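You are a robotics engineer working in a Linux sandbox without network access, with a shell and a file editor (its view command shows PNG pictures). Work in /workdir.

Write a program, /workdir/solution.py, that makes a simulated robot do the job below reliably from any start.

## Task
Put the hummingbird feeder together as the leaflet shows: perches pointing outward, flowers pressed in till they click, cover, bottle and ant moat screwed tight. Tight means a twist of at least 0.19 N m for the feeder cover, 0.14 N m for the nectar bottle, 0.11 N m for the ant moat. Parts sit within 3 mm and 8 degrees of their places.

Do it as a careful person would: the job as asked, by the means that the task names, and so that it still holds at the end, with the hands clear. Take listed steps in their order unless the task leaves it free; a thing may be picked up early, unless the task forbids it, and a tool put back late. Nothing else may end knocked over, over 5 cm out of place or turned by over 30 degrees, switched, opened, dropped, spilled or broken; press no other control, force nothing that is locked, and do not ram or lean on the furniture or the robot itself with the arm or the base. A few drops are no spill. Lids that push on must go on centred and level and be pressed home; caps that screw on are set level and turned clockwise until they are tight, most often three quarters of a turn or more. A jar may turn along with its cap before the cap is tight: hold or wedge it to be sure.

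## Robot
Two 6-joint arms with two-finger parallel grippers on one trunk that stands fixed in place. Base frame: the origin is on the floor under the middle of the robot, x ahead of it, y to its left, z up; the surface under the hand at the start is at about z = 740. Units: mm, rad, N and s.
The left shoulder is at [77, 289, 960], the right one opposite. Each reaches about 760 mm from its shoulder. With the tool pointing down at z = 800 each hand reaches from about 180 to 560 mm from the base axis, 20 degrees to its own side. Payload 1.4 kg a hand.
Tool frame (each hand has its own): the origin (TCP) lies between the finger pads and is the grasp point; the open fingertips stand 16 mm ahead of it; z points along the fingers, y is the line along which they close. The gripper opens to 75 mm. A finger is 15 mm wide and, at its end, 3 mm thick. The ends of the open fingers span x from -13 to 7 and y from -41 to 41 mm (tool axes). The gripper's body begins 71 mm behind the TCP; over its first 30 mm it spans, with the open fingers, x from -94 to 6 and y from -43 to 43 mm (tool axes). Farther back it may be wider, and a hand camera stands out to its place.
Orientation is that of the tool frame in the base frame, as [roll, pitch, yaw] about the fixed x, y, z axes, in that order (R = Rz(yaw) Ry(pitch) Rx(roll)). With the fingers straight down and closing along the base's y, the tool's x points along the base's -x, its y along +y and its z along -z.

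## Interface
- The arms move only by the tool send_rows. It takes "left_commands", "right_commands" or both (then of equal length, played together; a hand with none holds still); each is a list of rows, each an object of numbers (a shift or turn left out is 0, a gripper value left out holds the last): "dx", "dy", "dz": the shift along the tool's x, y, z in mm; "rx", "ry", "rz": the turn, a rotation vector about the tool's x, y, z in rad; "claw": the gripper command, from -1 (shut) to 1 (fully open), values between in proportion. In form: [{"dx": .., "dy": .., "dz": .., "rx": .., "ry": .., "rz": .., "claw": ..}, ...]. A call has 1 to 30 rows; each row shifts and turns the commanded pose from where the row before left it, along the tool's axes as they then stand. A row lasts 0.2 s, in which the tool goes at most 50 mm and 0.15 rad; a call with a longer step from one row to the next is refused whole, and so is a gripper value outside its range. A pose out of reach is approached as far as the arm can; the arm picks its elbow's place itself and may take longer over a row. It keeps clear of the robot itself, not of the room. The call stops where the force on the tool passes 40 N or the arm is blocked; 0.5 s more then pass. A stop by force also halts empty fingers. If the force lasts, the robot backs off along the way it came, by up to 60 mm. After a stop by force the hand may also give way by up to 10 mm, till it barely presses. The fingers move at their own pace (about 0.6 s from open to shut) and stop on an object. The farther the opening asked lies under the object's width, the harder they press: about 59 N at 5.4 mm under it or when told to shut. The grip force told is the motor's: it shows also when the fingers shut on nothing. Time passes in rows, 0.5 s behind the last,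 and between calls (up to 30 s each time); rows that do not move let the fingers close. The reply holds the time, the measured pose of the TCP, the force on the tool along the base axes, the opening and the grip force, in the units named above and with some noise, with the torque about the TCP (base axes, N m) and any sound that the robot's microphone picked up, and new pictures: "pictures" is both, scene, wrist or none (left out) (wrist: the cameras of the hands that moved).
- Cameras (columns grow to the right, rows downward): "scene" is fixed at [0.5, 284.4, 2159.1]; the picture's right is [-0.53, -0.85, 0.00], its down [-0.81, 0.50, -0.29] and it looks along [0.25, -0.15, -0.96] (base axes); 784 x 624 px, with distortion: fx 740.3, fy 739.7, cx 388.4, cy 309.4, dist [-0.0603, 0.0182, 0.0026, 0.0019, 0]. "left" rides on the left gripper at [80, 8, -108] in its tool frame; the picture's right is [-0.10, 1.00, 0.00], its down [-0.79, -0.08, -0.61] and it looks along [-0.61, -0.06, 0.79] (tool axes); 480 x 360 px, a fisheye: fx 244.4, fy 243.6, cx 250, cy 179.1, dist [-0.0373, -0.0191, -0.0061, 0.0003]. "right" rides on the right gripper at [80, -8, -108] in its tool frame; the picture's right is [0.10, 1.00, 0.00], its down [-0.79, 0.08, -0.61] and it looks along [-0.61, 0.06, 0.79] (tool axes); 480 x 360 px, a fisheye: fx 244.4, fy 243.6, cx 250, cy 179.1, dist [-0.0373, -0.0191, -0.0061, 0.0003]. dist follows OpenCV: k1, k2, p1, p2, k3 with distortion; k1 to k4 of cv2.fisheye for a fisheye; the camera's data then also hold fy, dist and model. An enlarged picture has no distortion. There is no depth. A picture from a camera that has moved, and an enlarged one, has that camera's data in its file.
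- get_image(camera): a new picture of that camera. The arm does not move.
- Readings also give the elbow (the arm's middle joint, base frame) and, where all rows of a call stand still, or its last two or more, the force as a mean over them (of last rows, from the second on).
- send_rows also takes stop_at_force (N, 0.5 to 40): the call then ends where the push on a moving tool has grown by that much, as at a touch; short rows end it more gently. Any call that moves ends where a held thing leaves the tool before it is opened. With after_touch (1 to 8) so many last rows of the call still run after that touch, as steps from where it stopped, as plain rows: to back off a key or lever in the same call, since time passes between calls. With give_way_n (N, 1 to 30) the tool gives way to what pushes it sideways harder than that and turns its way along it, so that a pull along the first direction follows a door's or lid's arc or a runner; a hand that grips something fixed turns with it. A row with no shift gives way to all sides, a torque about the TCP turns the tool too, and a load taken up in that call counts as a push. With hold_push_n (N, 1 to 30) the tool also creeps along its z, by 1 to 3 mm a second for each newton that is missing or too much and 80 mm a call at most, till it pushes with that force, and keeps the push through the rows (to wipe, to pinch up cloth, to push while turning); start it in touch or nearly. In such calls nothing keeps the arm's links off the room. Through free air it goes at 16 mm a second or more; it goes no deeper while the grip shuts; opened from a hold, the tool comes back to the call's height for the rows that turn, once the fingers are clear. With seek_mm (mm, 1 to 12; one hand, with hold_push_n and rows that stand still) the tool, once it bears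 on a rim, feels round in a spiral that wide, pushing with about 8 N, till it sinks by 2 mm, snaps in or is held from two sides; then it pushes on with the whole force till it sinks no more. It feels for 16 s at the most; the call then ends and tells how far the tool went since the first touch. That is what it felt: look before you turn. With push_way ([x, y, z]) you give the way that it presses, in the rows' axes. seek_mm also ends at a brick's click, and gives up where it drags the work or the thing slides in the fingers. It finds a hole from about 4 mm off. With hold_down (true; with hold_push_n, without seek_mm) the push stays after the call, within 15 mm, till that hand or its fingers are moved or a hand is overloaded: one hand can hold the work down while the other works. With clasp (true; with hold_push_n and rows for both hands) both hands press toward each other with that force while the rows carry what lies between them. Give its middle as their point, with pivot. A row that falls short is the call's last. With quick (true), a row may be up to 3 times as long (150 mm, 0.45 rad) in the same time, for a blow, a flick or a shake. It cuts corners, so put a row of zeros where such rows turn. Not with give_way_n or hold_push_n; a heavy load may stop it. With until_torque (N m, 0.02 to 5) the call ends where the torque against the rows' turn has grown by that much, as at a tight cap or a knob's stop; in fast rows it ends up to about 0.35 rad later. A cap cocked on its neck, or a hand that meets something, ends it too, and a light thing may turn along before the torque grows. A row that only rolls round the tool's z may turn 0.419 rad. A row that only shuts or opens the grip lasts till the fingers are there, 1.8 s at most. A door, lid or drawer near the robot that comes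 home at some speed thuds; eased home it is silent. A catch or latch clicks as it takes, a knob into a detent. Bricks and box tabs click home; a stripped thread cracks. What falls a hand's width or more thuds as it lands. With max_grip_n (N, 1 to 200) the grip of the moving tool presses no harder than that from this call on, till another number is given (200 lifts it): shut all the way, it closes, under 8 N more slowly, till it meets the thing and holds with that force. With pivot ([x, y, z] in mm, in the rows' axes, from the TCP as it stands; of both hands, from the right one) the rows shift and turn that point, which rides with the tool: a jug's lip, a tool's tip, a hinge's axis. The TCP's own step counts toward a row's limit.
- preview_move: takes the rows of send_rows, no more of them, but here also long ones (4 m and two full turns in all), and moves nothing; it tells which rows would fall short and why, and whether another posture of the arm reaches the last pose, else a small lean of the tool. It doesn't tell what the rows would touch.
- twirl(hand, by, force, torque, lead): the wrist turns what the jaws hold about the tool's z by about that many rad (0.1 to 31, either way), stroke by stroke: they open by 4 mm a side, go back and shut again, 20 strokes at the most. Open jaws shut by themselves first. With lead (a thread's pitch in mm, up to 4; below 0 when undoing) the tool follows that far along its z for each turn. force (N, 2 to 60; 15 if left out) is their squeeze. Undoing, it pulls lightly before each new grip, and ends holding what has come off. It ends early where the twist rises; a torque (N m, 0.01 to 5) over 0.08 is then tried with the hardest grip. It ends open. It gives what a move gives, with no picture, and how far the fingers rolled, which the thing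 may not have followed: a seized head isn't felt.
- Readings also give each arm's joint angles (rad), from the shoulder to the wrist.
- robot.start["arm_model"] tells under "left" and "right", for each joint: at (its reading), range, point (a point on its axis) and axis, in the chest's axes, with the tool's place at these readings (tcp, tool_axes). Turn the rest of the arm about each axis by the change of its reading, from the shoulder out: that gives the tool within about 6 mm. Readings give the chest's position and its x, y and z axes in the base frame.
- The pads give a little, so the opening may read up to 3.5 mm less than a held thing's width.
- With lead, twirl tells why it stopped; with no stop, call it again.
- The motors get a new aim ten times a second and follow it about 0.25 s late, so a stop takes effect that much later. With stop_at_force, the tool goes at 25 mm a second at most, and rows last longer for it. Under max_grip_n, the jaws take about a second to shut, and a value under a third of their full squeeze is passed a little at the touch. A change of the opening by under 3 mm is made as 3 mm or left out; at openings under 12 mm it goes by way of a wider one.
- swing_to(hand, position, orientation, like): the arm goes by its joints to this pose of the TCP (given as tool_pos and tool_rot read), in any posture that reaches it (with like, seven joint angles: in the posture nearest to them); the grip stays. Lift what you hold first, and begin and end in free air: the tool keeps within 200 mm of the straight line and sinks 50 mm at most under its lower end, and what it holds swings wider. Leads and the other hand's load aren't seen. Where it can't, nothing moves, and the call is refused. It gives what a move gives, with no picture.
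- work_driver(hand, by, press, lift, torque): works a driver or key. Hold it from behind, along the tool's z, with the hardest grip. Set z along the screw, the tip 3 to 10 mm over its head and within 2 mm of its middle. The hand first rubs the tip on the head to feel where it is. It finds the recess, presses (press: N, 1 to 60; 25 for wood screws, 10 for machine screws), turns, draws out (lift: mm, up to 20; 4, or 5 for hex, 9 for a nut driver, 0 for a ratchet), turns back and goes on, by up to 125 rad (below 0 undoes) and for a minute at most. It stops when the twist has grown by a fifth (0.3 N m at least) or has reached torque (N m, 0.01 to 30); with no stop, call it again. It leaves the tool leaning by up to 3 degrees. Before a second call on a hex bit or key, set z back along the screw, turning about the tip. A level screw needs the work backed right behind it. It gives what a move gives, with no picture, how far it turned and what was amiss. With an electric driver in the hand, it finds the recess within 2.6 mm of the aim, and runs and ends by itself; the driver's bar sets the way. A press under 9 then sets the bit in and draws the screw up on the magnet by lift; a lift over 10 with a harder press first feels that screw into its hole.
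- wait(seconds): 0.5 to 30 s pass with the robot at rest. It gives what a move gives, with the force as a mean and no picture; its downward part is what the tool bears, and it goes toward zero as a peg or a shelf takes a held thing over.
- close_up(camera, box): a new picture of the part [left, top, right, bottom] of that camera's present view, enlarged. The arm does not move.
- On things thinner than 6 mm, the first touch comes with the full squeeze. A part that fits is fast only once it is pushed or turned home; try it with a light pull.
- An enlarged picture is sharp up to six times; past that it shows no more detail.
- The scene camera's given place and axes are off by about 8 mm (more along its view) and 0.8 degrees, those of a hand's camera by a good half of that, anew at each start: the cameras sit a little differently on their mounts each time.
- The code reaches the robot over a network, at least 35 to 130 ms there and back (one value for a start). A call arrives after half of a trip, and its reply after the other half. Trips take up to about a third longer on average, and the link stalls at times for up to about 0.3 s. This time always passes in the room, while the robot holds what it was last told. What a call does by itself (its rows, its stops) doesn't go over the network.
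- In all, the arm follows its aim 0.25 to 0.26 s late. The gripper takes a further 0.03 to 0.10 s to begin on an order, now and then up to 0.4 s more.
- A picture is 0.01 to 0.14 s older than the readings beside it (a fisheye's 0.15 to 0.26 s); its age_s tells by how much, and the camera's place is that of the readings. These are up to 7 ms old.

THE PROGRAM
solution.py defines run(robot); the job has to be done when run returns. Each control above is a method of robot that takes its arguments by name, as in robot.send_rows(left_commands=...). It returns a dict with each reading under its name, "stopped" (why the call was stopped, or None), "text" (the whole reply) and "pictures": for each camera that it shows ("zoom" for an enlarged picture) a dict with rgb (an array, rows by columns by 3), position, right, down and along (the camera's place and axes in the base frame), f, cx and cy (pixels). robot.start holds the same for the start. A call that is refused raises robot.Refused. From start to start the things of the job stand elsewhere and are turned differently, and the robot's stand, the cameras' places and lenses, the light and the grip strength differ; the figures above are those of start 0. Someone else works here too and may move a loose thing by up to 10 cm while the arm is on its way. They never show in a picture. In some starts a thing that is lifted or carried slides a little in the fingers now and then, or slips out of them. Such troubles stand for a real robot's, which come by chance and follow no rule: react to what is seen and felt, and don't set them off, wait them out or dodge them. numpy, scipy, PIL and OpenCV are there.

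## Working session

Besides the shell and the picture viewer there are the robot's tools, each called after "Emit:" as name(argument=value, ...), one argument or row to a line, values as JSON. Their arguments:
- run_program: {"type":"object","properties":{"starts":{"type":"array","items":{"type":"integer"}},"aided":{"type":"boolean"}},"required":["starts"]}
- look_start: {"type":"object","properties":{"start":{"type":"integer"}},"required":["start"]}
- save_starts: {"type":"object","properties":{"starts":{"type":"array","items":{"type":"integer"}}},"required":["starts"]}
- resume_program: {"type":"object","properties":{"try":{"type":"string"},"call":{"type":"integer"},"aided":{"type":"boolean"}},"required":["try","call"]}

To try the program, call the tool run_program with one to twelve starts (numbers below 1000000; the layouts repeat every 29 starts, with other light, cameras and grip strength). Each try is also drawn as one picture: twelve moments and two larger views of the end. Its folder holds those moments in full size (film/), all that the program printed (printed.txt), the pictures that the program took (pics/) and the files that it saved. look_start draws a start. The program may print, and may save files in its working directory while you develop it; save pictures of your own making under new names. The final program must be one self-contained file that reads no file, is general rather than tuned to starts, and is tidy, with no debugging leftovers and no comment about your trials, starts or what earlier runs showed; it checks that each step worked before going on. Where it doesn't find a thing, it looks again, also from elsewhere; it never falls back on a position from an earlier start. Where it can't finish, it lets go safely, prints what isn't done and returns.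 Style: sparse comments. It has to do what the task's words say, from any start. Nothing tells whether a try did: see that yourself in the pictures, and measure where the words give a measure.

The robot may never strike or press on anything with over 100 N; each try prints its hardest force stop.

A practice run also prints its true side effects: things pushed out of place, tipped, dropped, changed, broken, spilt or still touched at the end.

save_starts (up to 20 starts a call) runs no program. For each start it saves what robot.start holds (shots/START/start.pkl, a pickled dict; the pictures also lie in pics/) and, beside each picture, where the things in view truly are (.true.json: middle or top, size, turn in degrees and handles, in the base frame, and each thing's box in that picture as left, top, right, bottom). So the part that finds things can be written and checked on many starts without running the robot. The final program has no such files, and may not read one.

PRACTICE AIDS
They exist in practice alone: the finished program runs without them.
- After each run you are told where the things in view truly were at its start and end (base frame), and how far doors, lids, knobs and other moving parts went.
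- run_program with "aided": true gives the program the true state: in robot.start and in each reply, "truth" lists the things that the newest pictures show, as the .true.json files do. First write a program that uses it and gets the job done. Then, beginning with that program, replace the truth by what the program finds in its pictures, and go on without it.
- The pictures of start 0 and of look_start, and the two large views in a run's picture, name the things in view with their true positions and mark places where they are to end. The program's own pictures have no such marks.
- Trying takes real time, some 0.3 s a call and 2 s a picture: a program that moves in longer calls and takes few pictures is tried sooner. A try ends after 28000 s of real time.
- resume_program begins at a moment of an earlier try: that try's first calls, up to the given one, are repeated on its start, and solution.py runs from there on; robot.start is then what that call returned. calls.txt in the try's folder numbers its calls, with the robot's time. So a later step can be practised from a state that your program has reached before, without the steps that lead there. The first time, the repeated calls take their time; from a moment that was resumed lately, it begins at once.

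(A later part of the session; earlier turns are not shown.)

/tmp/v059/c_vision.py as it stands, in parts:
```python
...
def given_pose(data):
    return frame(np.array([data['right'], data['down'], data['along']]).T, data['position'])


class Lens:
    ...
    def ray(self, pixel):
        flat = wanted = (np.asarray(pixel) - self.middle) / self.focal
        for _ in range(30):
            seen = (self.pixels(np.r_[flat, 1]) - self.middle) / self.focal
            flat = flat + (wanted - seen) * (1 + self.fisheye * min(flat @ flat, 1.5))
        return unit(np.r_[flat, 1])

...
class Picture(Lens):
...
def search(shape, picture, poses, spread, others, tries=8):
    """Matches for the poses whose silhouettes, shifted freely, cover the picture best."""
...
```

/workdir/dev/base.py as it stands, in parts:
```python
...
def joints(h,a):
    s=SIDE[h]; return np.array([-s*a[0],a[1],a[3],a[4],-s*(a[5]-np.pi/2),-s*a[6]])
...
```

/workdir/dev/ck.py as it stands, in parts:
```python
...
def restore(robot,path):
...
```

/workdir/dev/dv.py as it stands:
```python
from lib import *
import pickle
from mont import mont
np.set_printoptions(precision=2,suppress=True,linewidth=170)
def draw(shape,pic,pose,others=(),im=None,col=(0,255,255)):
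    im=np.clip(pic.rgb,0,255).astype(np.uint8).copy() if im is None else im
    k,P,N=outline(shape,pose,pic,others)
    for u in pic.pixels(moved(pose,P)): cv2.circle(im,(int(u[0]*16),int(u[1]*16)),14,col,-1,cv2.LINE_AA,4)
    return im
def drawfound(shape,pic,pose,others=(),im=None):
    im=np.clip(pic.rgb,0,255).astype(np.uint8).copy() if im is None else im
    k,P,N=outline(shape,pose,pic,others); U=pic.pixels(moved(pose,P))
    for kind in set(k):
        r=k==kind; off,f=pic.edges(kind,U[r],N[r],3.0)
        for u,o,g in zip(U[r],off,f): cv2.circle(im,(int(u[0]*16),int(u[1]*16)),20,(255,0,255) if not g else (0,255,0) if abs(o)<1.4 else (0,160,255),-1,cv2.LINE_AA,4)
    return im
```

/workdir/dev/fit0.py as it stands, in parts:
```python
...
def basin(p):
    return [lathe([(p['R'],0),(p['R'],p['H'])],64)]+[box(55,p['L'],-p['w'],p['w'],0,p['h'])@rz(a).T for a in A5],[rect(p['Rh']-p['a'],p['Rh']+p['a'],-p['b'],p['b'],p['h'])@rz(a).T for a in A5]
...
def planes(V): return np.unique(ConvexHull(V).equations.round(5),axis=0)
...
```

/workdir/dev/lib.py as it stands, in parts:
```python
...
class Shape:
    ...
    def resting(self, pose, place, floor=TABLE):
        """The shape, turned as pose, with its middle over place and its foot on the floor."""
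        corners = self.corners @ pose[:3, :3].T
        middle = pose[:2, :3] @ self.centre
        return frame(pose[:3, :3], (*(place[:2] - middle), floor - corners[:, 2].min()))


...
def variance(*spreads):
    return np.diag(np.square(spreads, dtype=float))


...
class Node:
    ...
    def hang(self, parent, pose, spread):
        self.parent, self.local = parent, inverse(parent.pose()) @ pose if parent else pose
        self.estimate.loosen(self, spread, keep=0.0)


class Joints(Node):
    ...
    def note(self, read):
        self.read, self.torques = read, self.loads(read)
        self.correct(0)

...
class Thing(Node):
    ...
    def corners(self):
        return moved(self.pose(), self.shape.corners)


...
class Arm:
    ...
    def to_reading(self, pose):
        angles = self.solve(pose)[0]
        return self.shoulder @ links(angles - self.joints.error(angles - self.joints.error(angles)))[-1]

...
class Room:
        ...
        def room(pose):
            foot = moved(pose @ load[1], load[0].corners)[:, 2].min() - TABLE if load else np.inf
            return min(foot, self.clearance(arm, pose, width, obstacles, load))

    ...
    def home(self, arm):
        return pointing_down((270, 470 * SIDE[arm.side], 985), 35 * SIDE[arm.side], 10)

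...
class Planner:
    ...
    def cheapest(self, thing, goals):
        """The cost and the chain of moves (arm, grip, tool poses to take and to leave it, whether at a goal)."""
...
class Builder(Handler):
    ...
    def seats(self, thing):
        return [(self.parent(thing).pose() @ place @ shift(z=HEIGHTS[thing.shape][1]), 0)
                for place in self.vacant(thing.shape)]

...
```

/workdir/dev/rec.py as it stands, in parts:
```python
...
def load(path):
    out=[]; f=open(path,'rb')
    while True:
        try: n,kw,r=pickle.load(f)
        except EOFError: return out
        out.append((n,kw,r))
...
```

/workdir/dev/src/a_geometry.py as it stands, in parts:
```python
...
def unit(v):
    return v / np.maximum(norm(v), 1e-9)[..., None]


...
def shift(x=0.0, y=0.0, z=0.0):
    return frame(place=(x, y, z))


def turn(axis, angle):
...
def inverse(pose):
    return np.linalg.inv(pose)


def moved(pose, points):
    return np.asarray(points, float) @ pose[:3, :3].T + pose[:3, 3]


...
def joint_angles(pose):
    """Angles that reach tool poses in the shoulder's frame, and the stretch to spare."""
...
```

```bash
cd /workdir/dev; grep -n "^class Picture" -A32 src/c_vision.py; grep -n "^def search" -A22 src/c_vision.py; cat > t65.py <<'E'
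from exp import *
import json, types, pickle
from PIL import Image
job=ck.restore(None,'/workdir/runs/060_start430/ck_345.pkl'); room=job.room; job.robot=room.robot=types.SimpleNamespace(n=0)
arm=room.arms[0]; res={}
for n in (338,421,423,426,428,431,433):
    f=f'../runs/059_start430/pics/{n}_zoom'
    try: d=json.load(open(f+'.json'))
    except OSError: continue
    d['rgb']=np.array(Image.open(f+'.png').convert('RGB'))
    pic=Picture(d,arm.camera,arm.camera.balance); eye=given_pose(d)
    mid=eye[:3,3]+eye[:3,:3]@pic.ray(np.array(pic.size)/2)*1; ray=mid-eye[:3,3]; place=eye[:3,3]+ray*(753-eye[2,3])/ray[2]
    poses=[inverse(eye)@PERCH.resting(w,place) for w in LIKELY[PERCH]]
    ms=sorted(search(PERCH,pic,poses,variance(20,20,20,12,12,12),[]),key=lambda m:-m.merit)[:2]
    for m in ms:
        p=eye@m.pose; print(n,round(m.score,2),round(m.merit),moved(p,PERCH.centre).round(1),Rotation.from_matrix(p[:3,:3]).as_euler('xyz',degrees=True).round(1))
E
OMP_NUM_THREADS=1 python t65.py; ./seg 060_start430 235 258 170 | grep -v over
```

```text
42:class Picture(Lens):
43-    def __init__(self, data, camera, balance):
44-        super().__init__(data)
45-        self.camera, self.maps = camera, {}
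46-        self.rgb = cv2.GaussianBlur(data['rgb'].astype(np.float32) * balance, (0, 0), 0.8)
47-
48-    def colour(self, name):
49-        """How strong a colour is in each pixel, and which pixels have it (0.5: maybe)."""
50-        if name not in self.maps:
51-            r, g, b = cv2.split(self.rgb)
52-            value = np.maximum(np.maximum(r, g), b) + 12
53-            if name == 'red':
54-                strength = r - np.maximum(g, b)
55-                has = (strength > 0.2 * value) & (g - b < 0.3 * strength)
56-            elif name == 'green':
57-                strength = np.maximum(g - np.maximum(r, b), np.minimum(g - 2 * b, 4 * g - 3 * r) * (value < 70))
58-                has = strength > 0.13 * value
59-            elif name == 'yellow':
60-                strength = np.maximum(g - b - 0.2 * value, 0)
61-                has = np.searchsorted((0.06, 0.18), strength / value) / 2 * (r > 0.9 * g) * (g > 0.52 * r)
62-            elif name == 'wood':
63-                strength = r - b
64-                has = (strength > 0.16 * value) & (g > 0.7 * r) & (g < 0.99 * r) & (value > 70)
65-                has &= self.colour('yellow')[1] == 0
66-            elif name == 'ring':
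67-                patch = np.ones((9, 9), np.uint8)
68-                ground = cv2.morphologyEx(self.rgb, cv2.MORPH_CLOSE, patch)
69-                pale = (ground.min(2) > 70) & (ground[..., 0] < 1.14 * ground[..., 1:].min(2))
70-                strength = cv2.morphologyEx((r - g) / value, cv2.MORPH_TOPHAT, patch)
71-                strength *= cv2.erode(pale.astype(np.uint8), patch[2:, 2:])
72-                has = strength > 0.05
73-            elif name == 'maroon':
74-                strength = -self.rgb.mean(2)
219:def search(shape, picture, poses, spread, others, tries=8):
220-    """Matches for the poses whose silhouettes, shifted freely, cover the picture best."""
221-    middle = moved(poses[0], shape.centre)
222-    size = shape.radius * picture.focal[0] / middle[2]
223-    scale = min(1.0, (60 if shape.rings else 26) / size)
224-    half = int(size * scale * 1.35) + 2
225-    worths, ranked = {}, []
226-    for colour in {piece.colour for piece in shape.pieces} - {'pale'}:
227-        hidden, covered = np.zeros((2, *picture.size[::-1]), np.uint8)
228-        for other, place in others:
229-            picture.paint(other.pieces, place, hidden if other.colour in (colour, 'black') else covered)
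230-        worth = np.maximum(2 * picture.colour(colour)[1] - 1, 0.7 * covered - 1)
231-        if shape.rings:
232-            worth = cv2.GaussianBlur(np.minimum(picture.colour('ring')[0], 0.2) - 0.01, (0, 0), 1 / scale)
233-        worth = cv2.resize(worth * (1 - hidden), None, fx=scale, fy=scale, interpolation=cv2.INTER_AREA)
234-        worths[colour] = np.pad(worth.astype(np.float32), half)
235-    for pose in poses:
236-        centre, covers = moved(pose, shape.centre), 0
237-        corner = picture.pixels(centre) * scale - half
238-        for colour, worth in worths.items():
239-            stamp = np.zeros((2 * half + 1,) * 2, np.float32)
240-            picture.paint([piece for piece in shape.pieces if piece.colour == colour], pose, stamp, scale, corner)
241-            for radius, height in shape.rings:
338 0.77 31 [423.7 491.5 751.1] [-84.5 -13.5  54.9]
338 0.76 29 [423.7 490.9 752. ] [-85.3 -13.4  55.2]
421 0.98 62 [417.5 489.7 752.3] [-85.8 -14.3  55.7]
421 0.98 62 [417.5 489.8 752.3] [-85.8 -14.3  55.7]
423 0.88 48 [423.5 494.2 755. ] [-87.4 -14.2  56.4]
423 0.88 48 [423.5 494.2 755. ] [-87.4 -14.2  56.4]
426 0.97 61 [418.  490.1 750.6] [-86.1 -14.3  55.7]
426 0.97 61 [417.9 490.1 750.6] [-86.1 -14.3  55.7]
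428 0.92 66 [417.1 486.2 742.2] [-87.9 -11.8  55.6]
428 0.92 66 [417.1 486.2 742.2] [-87.9 -11.8  55.6]
431 0.96 60 [418.5 488.7 752.1] [-85.9 -14.4  55.5]
431 0.96 60 [418.5 488.7 752.1] [-85.9 -14.3  55.5]
 look 235 right perch True [ 3.38 0. 0.87 59.87] [ 399.2 -116.3 756.7] 1.3
 check perch True [-0.17 0.35 0.6 1.1 0.87 -0.45]
CHECKPOINT 235 None
 plan 235 perch [('left', 'rod', 22, 22, ([437., 496., 767.])), ('left', 'ends', 37, 47, ([423., 487., 771.])), ('left', 'main', 17, 10, ([ 302., -119., 775.]))]
 look 239 left perch True [34.4 0. 0.89 49.31] [534.5 232.6 750.4] 74.4
 around board [ 3.2 0. 1. 54.74]
 replan 240 False 2.6409884166564517 0.19999999999999996
 plan 240 perch [('left', 'rod', 18, 18, ([438., 497., 766.])), ('left', 'ends', 35, 47, ([422., 487., 771.])), ('left', 'main', 17, 10, ([ 302., -119., 775.]))]
 look 242 left perch True [ 2.16 0. 0.83 39.62] [534.8 232.6 749. ] 74.3
 around board [ 3.18 0. 0.88 38.29]
 look 245 left perch True [ 7.67 0. 0.81 37.66] [534.9 232.3 748.8] 74.2
 aimed 246 [ 0.48 -0.19 0.12 -0.17 -0.06 -0.14]
 gripped 247 perch 4.4 5.3 1.5 [0.6, 0.3, 1.9]
 look 249 left perch True [ 0.17 0. 0.9 30.96] [535.9 232.5 769.6] 74.7
 plan 249 perch [('left', 'rod', 18, 18, ([436., 498., 766.])), ('left', 'ends', 47, 38, ([432., 500., 775.])), ('left', 'main', 37, 10, ([320., 26., 775.]))]
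 look 252 left perch True [ 9.37 0. 0.93 34.24] [434.3 490.5 779.7] 74.1
 look 257 left perch True [ 0.23 0. 0.95 57.09] [435. 492.4 750.6] 72.8
 plan 257 perch [('left', 'ends', 45, 38, ([298., 197., 775.])), ('left', 'main', 17, 10, ([ 302., -119., 775.]))]
```

```bash
cd /workdir/dev; cat > t64.py <<'E'
from exp import *
import glob, os, types, sys
job=ck.restore(None,'/workdir/runs/060_start430/ck_345.pkl'); room=job.room; job.robot=room.robot=types.SimpleNamespace(n=0)
perch=next(t for t in room.things if t.shape is PERCH and not t.fitted)
room.basin.local=room.basin.local@turn(Z,-110)
for arm in room.arms:
    arm.reading=arm.to_reading(room.home(arm)); arm.joints.note(joint_angles(inverse(arm.shoulder)@arm.reading)[0])
r=np.random.default_rng(0)
for roll in (-73,-80,-86,-90):
 for dz in (1,0,-1.5):
  out=[]
  for k in range(6):
    p=shift(z=dz)@PERCH.resting(turn(Z,55+r.normal(0,1))@turn(Y,-14+r.normal(0,1))@turn(X,roll+r.normal(0,1)),np.array([424,489,0.]))
    perch.hang(None,p,variance(1,1,1,2,2,2))
    c,m=job.planner.cheapest(perch,job.seats(perch)); out.append(f"{c:.0f}{'-'.join(x[1].kind[:3] for x in m) if m else ''}")
  print(roll,dz,*out)
E
OMP_NUM_THREADS=1 python t64.py
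```

```text
-73 1 19end-mai 19end-mai 19end-mai 19end-mai 19end-mai 19end-mai
-73 0 19end-mai 19end-mai 19end-mai 19end-mai 19end-mai 19end-mai
-73 -1.5 19end-mai 19end-mai 19end-mai 19end-mai 19end-mai 19end-mai
-80 1 20end-mai inf 19end-mai inf 20end-mai 20end-mai
-80 0 19end-mai 20end-mai 21end-mai inf 20end-mai 19end-mai
-80 -1.5 inf 20end-mai inf 21end-mai 29rod-end-mai 30rod-end-mai
-86 1 inf inf inf inf inf inf
-86 0 inf inf inf inf inf inf
-86 -1.5 inf inf inf inf inf inf
-90 1 inf inf inf inf inf inf
-90 0 inf inf inf inf inf inf
-90 -1.5 inf inf inf inf inf inf
```

```bash
cd /workdir/dev; cat > stable.py <<'E'
from exp import *
from scipy.spatial import Delaunay
def com(shape):
    r=np.random.default_rng(0); P=r.uniform(shape.corners.min(0),shape.corners.max(0),(200000,3))
    ins=np.zeros(len(P),bool)
    for p in shape.pieces: ins|=((P@p.planes[:,:3].T+p.planes[:,3]).max(1)<0)
    return P[ins].mean(0)
def stable(shape,n=1500,fold=None):
    c=com(shape); H=shape.hull-c; r=np.random.default_rng(1); out=[]
    hull=ConvexHull(H); eq=hull.equations
    for d in unit(r.normal(size=(n,3))):
        for it in range(400):
            v=H[(H@d).argmax()]; g=v-d*(v@d); d=unit(d-g*0.004*(1 if it<300 else 0.2))
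        out.append(d)
    out=np.array(out); groups=[]
    for d in out:
        key=d if shape is PERCH else np.array([np.hypot(d[0],d[1]),0,d[2]])
        for g in groups:
            if g[0]@key>np.cos(np.radians(5)): g[1]+=1; break
        else: groups.append([key,1,d])
    return c,sorted(groups,key=lambda g:-g[1])
def way(d):
    pitch=np.degrees(np.arcsin(d[0])); roll=np.degrees(np.arctan2(-d[1],-d[2])); return pitch,roll
if __name__=='__main__':
    for s in (PERCH,FLOWER,MOAT):
        c,g=stable(s,500); print(s.name,c.round(1),[(np.round(way(d)).tolist(),round(np.degrees(np.arccos(-d[2]))),k) for _,k,d in g])
E
OMP_NUM_THREADS=1 python stable.py
```

```text
perch [8.4 0.  5.4] [([1.0, -180.0], 179, 132), ([26.0, -0.0], 26, 113), ([-15.0, 90.0], 90, 109), ([-14.0, -90.0], 90, 107), ([-90.0, 51.0], 90, 39)]
flower [ 0.  -0.   3.5] [([-38.0, -0.0], 38, 210), ([-57.0, 180.0], 123, 159), ([21.0, -132.0], 129, 87), ([0.0, -180.0], 180, 39), ([0.0, 0.0], 0, 5)]
moat [-0.  -0.1 20.9] [([28.0, -90.0], 90, 286), ([-56.0, 27.0], 60, 159), ([-0.0, 0.0], 0, 55)]
```

```bash
cd /workdir/dev; ls; wc -l src/*; cat src/g_plan.py
```

```text
__pycache__
a.txt
b.txt
b15
ba.py
base.py
build.py
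cal10.pkl
cal18.pkl
cal2.pkl
cal8.pkl
calls.py
ck.py
cur.py
cur_perch.py
dump.py
dv.py
ed.py
ev.py
exp.py
fake.py
final.py
fit0.py
g1.py
g2.py
g3.py
g4.py
g4b.py
lg
lib.py
mont.py
obs.pkl
offset
ov_310.jpg
ov_312.jpg
ov_316.jpg
ov_318.jpg
ov_319.jpg
ov_321.jpg
ov_323.jpg
ov_325.jpg
ov_327.jpg
ov_329.jpg
ov_331.jpg
ov_333.jpg
ov_335.jpg
ov_339.jpg
ov_340.jpg
ov_341.jpg
ov_343.jpg
ov_345.jpg
ov_347.jpg
ov_350.jpg
ov_351.jpg
ov_352.jpg
ov_353.jpg
ov_355.jpg
ov_356.jpg
ov_357.jpg
ov_358.jpg
ov_359.jpg
ov_360.jpg
ov_361.jpg
ov_362.jpg
ov_363.jpg
ov_364.jpg
ov_366.jpg
ov_367.jpg
ov_368.jpg
ov_370.jpg
ov_371.jpg
ov_372.jpg
ov_373.jpg
ov_374.jpg
ov_375.jpg
ov_376.jpg
ov_377.jpg
ov_378.jpg
ov_379.jpg
ov_380.jpg
ov_381.jpg
ov_382.jpg
ov_383.jpg
ov_384.jpg
ov_385.jpg
ov_752.jpg
ov_754.jpg
rec.py
rp.py
seg
sfit.py
sfit2.py
sm.py
src
stable.py
stub.py
t1.py
t10.py
t11.py
t12.py
t13.py
t14.py
t15.py
t16.py
t17.py
t18.py
t19.py
t2.py
t20.py
t21.py
t22.py
t23.py
t24.py
t25.py
t26.py
t27.py
t28.py
t29.py
t3.py
t30.py
t31.py
t32.py
t33.py
t34.py
t35.py
t36.py
t37.py
t38.py
t39.py
t4.py
t40.py
t41.py
t42.py
t43.py
t44.py
t45.py
t46.py
t47.py
t48.py
t49.py
t5.py
t6.py
t60.py
t61.py
t62.py
t63.py
t64.py
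t65.py
t7.py
t8.py
t9.py
tn.py
tr.py
truth.py
v1.py
zs.py
   164 src/a_geometry.py
   162 src/b_shapes.py
   254 src/c_vision.py
   134 src/d_estimate.py
   136 src/e_arm.py
   445 src/f_room.py
   277 src/g_plan.py
   337 src/h_job.py
   485 src/i_feeder.py
  2394 total
# ---------------------------------------------------------------- planning

class Grip:
    """A way to hold a shape: tool poses in its frame, one for each turn of it that makes no difference."""

    def __init__(self, poses, width, opening, cost, kind):
        self.poses, self.width, self.opening, self.cost, self.kind = poses, width, opening, cost, kind


def grip_margin(shape, hold, width):
    """By how much the hand may be off before its pads miss the gripped faces or land on wider parts."""
    points = moved(inverse(hold), shape.surface)
    depth, wider = pad_depth(points), abs(points[:, 1]) > width / 2 + 1.3
    if min(piece.distance(points, 5) for piece in gripper(width + 2.5).pieces) < 0.3:
        return -np.inf
    near = ~wider & (depth > -3)
    bites = [depth[near & (out > out[near].max() - 0.4)].max() for out in (points[:, 1], -points[:, 1])]
    return min(min(bites) - 1, -depth[wider & (abs(points[:, 1]) < width / 2 + 10)].max(initial=-9))


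def make_grips(shape, spins, *families):
    """Families give kind, frames whose y is the closing line, width, opening, pitches, depths and cost.

    Of the depths, the surest is kept, and the shallowest that will do: it leaves most room at the fingertips.
    """
    grips = []
    for kind, bases, width, opening, pitches, depths, cost in families:
        for base, pitch in itertools.product(bases, pitches):
            options = []
            for rank, depth in enumerate(depths):
                holds = [base @ turn(Y, 180 - pitch) @ shift(x=aside, z=-depth) for aside in (1.5, -0.5, 3.5)]
                risks = [1.6 * max(2.4 - grip_margin(shape, hold, width), 0) ** 2 + 0.1 * i
                         for i, hold in enumerate(holds)]
                if min(risks) < 5:
                    poses = spins @ holds[np.argmin(risks)]
                    options.append(Grip(poses, width, opening, cost + 0.12 * rank + min(risks), kind))
            grips += dict.fromkeys(sorted(options, key=lambda grip: grip.cost)[:1] + options[-1:])
    return grips


def all_grips():
    round_spins, both = turn(Z, np.arange(0, 360, 20)), turn(Z, np.array([0, 180]))
    circle = range(-180, 180, 10)
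    return {
        BASIN: make_grips(BASIN, BASIN.symmetries,
                          ('main', shift(77, 0, 9) @ both, 19.5, 40, range(-30, 51, 10), (10, 13), 0)),
        COVER: make_grips(COVER, round_spins, ('main', [shift(z=22)], 36.8, 56, range(-30, 51, 10), (9, 12), 0)),
        PERCH: make_grips(PERCH, np.eye(4)[None],
                          ('main', shift(2.5, 0, 7) @ both, 15.6, 31, circle, (11, 13.5), 0),
                          ('rod', [shift(23, 0, 7.88) @ turn(X, roll) @ end for roll in range(0, 360, 15)
                                   for end in both], 5.3, 19, (-15, 0, 20, 40), (11,), 1.5),
                          ('ends', shift(2.5, 0, 7.88) @ both @ turn(Z, 90), 18.6, 34,
                           (-70, -55, -40, -28, 28, 40, 55, 70), (20.8,), 3.0),
                          ('peg', shift(0, 0, 0.8) @ turn(X, np.array([-90, 90])), 25, 40, circle, (11,), 2.0)),
        FLOWER: make_grips(FLOWER, round_spins,
                           ('main', [shift(z=8.3)], 13.6, 29, circle, np.arange(10, 17.0), 0),
                           ('petals', [shift(z=1.2)], 26.5, 42, circle, (8, 10, 12), 1.2)),
        BOTTLE: make_grips(BOTTLE, round_spins,
                           ('main', [shift(z=95)], 55.4, 75, range(-150, 151, 10), (3,), 0),
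                           ('main', [shift(z=72), shift(z=120)], 55.4, 75, range(-150, 151, 10), (3,), 0.4),
                           ('neck', [shift(z=11)], 26, 46, range(-150, 151, 10), (8,), 3.0)),
        MOAT: make_grips(MOAT, round_spins, ('main', [shift(z=24.5)], 44.2, 64, circle, (6, 10), 0)),
    }


# Poses in which a part may be set down between two grips, with their cost.
RESTS = {BASIN: [(way, 0) for way in turns([0], 0, (0, 24, 48))], COVER: [(np.eye(4), 0)],
         PERCH: [(way, 0) for way in turns([PERCH_REST], 30)],
         FLOWER: [(np.eye(4), 0.3)] + [(way, 0) for way in turns([46, 124], 30)]
         + [(way, 1.0) for way in turns([60, 110], 30)],
         BOTTLE: [(way, 0) for way in turns([90], 20)],
         MOAT: [(np.eye(4), 0)] + [(way, 0) for way in turns([90], 30)] + [(way, 1.0) for way in turns([12], 30)]}
HANDLES = {PERCH: (2.5, 0, 7), FLOWER: (0, 0, 5.5), MOAT: (0, 0, 23)}
REGRIP = 5.0


def feeder_radius(thing):
    """How far from the feeder's axis a thing has to lie; the perches pass over the board and come after the cover."""
    return {COVER: 95.0, BOARD: 98.0}.get(thing.shape, 122.0)


class Planner:
    def __init__(self, room):
        self.room, self.grips, self.reserved = room, all_grips(), None
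        self.tried, self.shunned = None, []

    def shun(self):
        """Steers later plans away from the tool pose that was tried last."""
        self.shunned += [self.tried] * bool(self.tried)
        self.tried = None

    def failed(self, arm, poses):
        """How often an arm had a setback at poses much like these."""
        return sum(((poses[..., :3, :3] * tool[:3, :3]).sum((-1, -2)) > 2.8)
                   & (norm(poses[..., :3, 3] - tool[:3, 3]) < 25) for other, tool in self.shunned if other is arm)

    def free_places(self, *without):
        """Grid points over the part of the table that things have stood on, with the free radius at each."""
        axes, low, high = self.room.ground()
        grid = np.stack(np.meshgrid(*(np.arange(a, b, 10) for a, b in zip(low, high))), -1).reshape(-1, 2)
        inside = np.minimum(grid - low, high - grid).min(1)
        points = np.vstack([moved(thing.pose(), thing.shape.surface) for thing in self.room.known(*without)])
        return grid @ axes, cKDTree(points[:, :2]).query(grid @ axes)[0], inside

    def way(self, place):
        """Where the feeder's axis passes on its way to a place: once it has parts, it is slid there."""
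        basin = self.room.basin
        return np.linspace(basin.pose()[:2, 3], place, 7)[1 if self.room.parts(basin) else -1:]

    def spots(self, thing):
        places, free, inside = self.free_places(thing)
        corners = thing.shape.corners
        size = norm(corners[:, :2] if thing.shape in FLAT else corners - thing.shape.centre).max()
        if self.reserved is not None:
            free = np.minimum(free, norm(places - self.way(self.reserved)[:, None]).min(0) - feeder_radius(thing))
        lack = np.maximum(np.maximum(size + 12 - free, (min(size, 45) - inside) / 4), 0)
        reach = [norm(places - arm.shoulder[:2, 3]) for arm in self.room.arms]
        base = 3 * np.clip(size + 55 - free, 0, None) + 0.1 * norm(places - thing.middle()[:2])
        base += np.where(lack < 7, 60 * lack, np.inf)
        wishes = [np.maximum(*reach), norm(places - thing.middle()[:2])]
        wishes += [abs(radius - best) for radius in reach for best in (400, 470)]
        chosen = []
        for wish in wishes:
            cost = base + wish + sum(500 * (norm(places - spot) < 45) for spot in chosen)
            if np.isfinite(cost.min()):
                chosen.append(places[cost.argmin()])
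        return chosen

    def rests(self, thing):
        """Poses to set a thing down in, with their costs. A small one may also stay turned as it is."""
        ways, arm = [(way, TABLE, cost) for way, cost in RESTS[thing.shape]], self.room.holder(thing)
        if thing.shape in HANDLES:
            tips = moved(arm.pose(), gripper(arm.hold.opening).hull)[:, 2].min() if arm else np.inf
            floor = TABLE + np.clip(thing.corners()[:, 2].min() - tips + 3, 0, 12)
            ways += [(turn(Z, yaw) @ thing.pose(), floor, 4.0 if arm else 1.0) for yaw in range(0, 360, 30)]
        return [(thing.shape.resting(way, spot, floor), cost)
                for spot in self.spots(thing) for way, floor, cost in ways]

    def strain(self, arm, poses, opening, floor=TABLE):
        """How awkward tool poses are for an arm's joints, and a guess at their crowding from the surface below."""
        spare = arm.solve(poses)[1]
        lowest = (poses[..., 2, :3] @ gripper(opening).hull.T).min(-1) + poses[..., 2, 3] - floor
        lean = 180 - tilt(poses)
        cost = 9 / np.maximum(spare, 3) + (lean / 50) ** 2 + 2.5 * self.failed(arm, poses)
        return np.where((spare > 3) & (lowest > 1.5), cost, np.inf), 4 / np.clip(lowest, 1.5, 3.2)

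    @staticmethod
    def slant(shape, poses):
        """The cost of fitting: seen from above, a large part hides its seat; a leaning hand skids with a small one."""
        if shape in (BOTTLE, MOAT):
            return np.clip(12 * poses[..., 2, 0] - 1, 0, 4)
        view = np.degrees(np.arcsin(-poses[..., 2, :3] @ (-0.6, 0, 0.8)))
        return (np.clip(168 - tilt(poses), 0, None) / 10) ** 2 + (np.clip(48 - view, 0, None) / 11) ** 2

    def crowding(self, arm, tool, opening, obstacles):
        """The cost of what stands near a grip and its approach."""
        if min(arm.solve(shift(z=25) @ tool)[1], arm.solve(tool @ shift(z=-45))[1]) < 1.5:
            return np.inf
        spare = np.inf
        for back in (0, 20, 45):
            spare = min(spare, self.room.clearance(arm, tool @ shift(z=-back), opening, obstacles))
            if spare < -0.5:
                return np.inf
        return 4.0 / spare if spare > 1 else 12 - 8 * spare

    def pinches(self, arm, thing):
        """Grips that take a part as it lies, however it may turn in the fingers. They only serve to set it down."""
        handle, usual = moved(thing.pose(), HANDLES[thing.shape]), self.grips[thing.shape][0].poses
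        heading = np.degrees(np.arctan2(*(handle - arm.shoulder[:3, 3])[1::-1]))
        draws = np.random.default_rng(0).uniform((-55, 0, -118, -1, 9), (55, 62, 118, 4, 15), (20000, 5))
        yaw, lean, roll, aside, depth = draws.T
        tools = pointing_down(handle, heading + yaw, lean, roll)
        tools[..., 3] += aside[:, None] * tools[..., 0] - depth[:, None] * tools[..., 2]
        for hold in inverse(thing.pose()) @ tools[self.strain(arm, tools, 24)[0] < np.inf][:700]:
            points = moved(inverse(hold), thing.shape.surface)
            points = points[pad_depth(points) > -1.5]
            first, second = (points[side > side.max() - 1].mean(0) for side in (points[:, 1], -points[:, 1]))
            width = np.ptp(points[:, 1])
            skew = norm((first - second)[::2]) / width
            if skew < 0.6 and pad_depth(np.array([first, second])).min() > 1.5:
                poses = usual @ inverse(usual[0]) @ hold @ shift(y=(first + second)[1] / 2)
                yield arm, Grip(poses, width, width + 10, 4 + 8 * skew + width / 6, 'rough')

    def drag(self, thing, way):
        """The best arm, grip and tool pose to shift a thing over the table."""
        options = []
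        for arm, grip in itertools.product(self.room.arms, self.grips[thing.shape]):
            tools = thing.pose() @ grip.poses
            costs = self.strain(arm, np.array([tools, way @ tools]), grip.opening)[0].sum(0) + grip.cost
            options += [(cost, arm, grip, tool) for cost, tool in zip(costs, tools) if cost < np.inf]
        obstacles = {arm: self.room.obstacles(arm, thing, parked=True) for arm in self.room.arms}
        for _, arm, grip, tool in sorted(options, key=lambda option: option[0]):
            if self.crowding(arm, tool, grip.opening, obstacles[arm]) < 2:
                return arm, grip, tool
        raise Setback(f'no way was found to shift the {thing.shape.name}')

    def plan(self, thing, goals):
        moves = self.cheapest(thing, goals)[1]
        if not moves:
            raise Setback(f'no way was found to take the {thing.shape.name} to its place')
        return moves

    def cheapest(self, thing, goals):
        """The cost and the chain of moves (arm, grip, tool poses to take and to leave it, whether at a goal)."""
        holds = [(arm, grip) for arm in self.room.arms for grip in self.grips[thing.shape]]
        best = self.chain(thing, holds, [], goals)
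        if best[0] > 2 * REGRIP + 2:
            best = min(best, self.chain(thing, holds, self.rests(thing), goals), key=lambda result: result[0])
        if best[0] > 2 * REGRIP + 12 and thing.shape in HANDLES and not thing.parent:
            holds += [hold for arm in self.room.arms for hold in self.pinches(arm, thing)]
            best = min(best, self.chain(thing, holds, self.rests(thing), goals), key=lambda result: result[0])
        return best

    def chain(self, thing, holds, rests, goals):
        holder = self.room.holder(thing)
        if holder:
            used = holder.hold
            poses = used.poses @ inverse(used.poses[0]) @ inverse(thing.local)
            holds = holds + [(holder, Grip(poses, used.width, used.opening, used.cost, used.kind))]
        places = np.array([thing.pose()] + [pose for pose, _ in rests] + [pose for pose, _ in goals])
        tolls = np.array([0] + [cost for _, cost in rests + goals])
        first_goal = len(places) - len(goals)
        seats = norm(places[:, :2, 3] - self.room.basin.pose()[:2, 3]) < 80 * (thing is not self.room.basin)
        seats[:first_goal] = False
        floors = np.where(seats, np.minimum(places[:, 2, 3] - 1, TABLE + 35), TABLE)[:, None]
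        costs, guesses = np.stack([self.strain(arm, places[:, None] @ grip.poses, grip.opening, floors)
                                   for arm, grip in holds], 2)
        costs += guesses + [[grip.cost / 2] for _, grip in holds]
        if thing.shape not in FLAT:
            costs[seats] += np.stack([self.slant(thing.shape, places[seats, None] @ grip.poses)
                                      for _, grip in holds], 1)
        costs[first_goal:, [grip.kind == 'rough' for _, grip in holds]] = np.inf
        if holder:
            costs[0] = np.inf
            costs[0, -1] = 0
        obstacles = {arm: self.room.obstacles(arm, thing, parked=True) for arm in self.room.arms}
        checked, best = set(), costs.min(2)
        for _ in range(1500 if goals else 0):
            steps = self.shortest(best, tolls, first_goal, bool(holder))
            if steps is None:
                break
            total, steps = steps
            visits = [(place, hold, costs[place, hold].argmin())
                      for start, hold, end in steps for place in (start, end)]
            fresh = [visit for visit in visits[bool(holder):] if visit not in checked]
            if not fresh:
                tools = [places[place] @ holds[hold][1].poses[spin] for place, hold, spin in visits]
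                return total, [(*holds[hold], tools[2 * i], tools[2 * i + 1], end >= first_goal)
                               for i, (_, hold, end) in enumerate(steps)]
            for place, hold, spin in fresh:
                arm, grip = holds[hold]
                checked.add((place, hold, spin))
                crowding = max(self.crowding(arm, places[place] @ grip.poses[spin], opening, obstacles[arm])
                               for opening in (grip.opening, grip.width)[:1 + seats[place]])
                costs[place, hold, spin] += crowding - guesses[place, hold, spin]
                best[place, hold] = costs[place, hold].min()
        return np.inf, None

    @staticmethod
    def shortest(costs, tolls, first_goal, held):
        """Cheapest run of (place, hold, place) from place 0 to a goal."""
        reached, layers, result = np.r_[0, np.full(len(costs) - 1, np.inf)], [], None
        for depth in range(4 if first_goal > 1 else 1):
            taking = reached[:first_goal, None] + costs[:first_goal]
            if held and depth:
                taking[:, -1] = np.inf
            leaving = taking.min(0) + costs
            reached = leaving.min(1) + tolls + REGRIP
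            reached[0] = np.inf
            layers.append((taking.argmin(0), leaving.argmin(1)))
            end = first_goal + reached[first_goal:].argmin()
            if reached[end] < (result[0] if result else np.inf):
                result = reached[end], []
                for starts, holds in layers[::-1]:
                    result[1].insert(0, (starts[holds[end]], holds[end], end))
                    end = starts[holds[end]]
        return result
```

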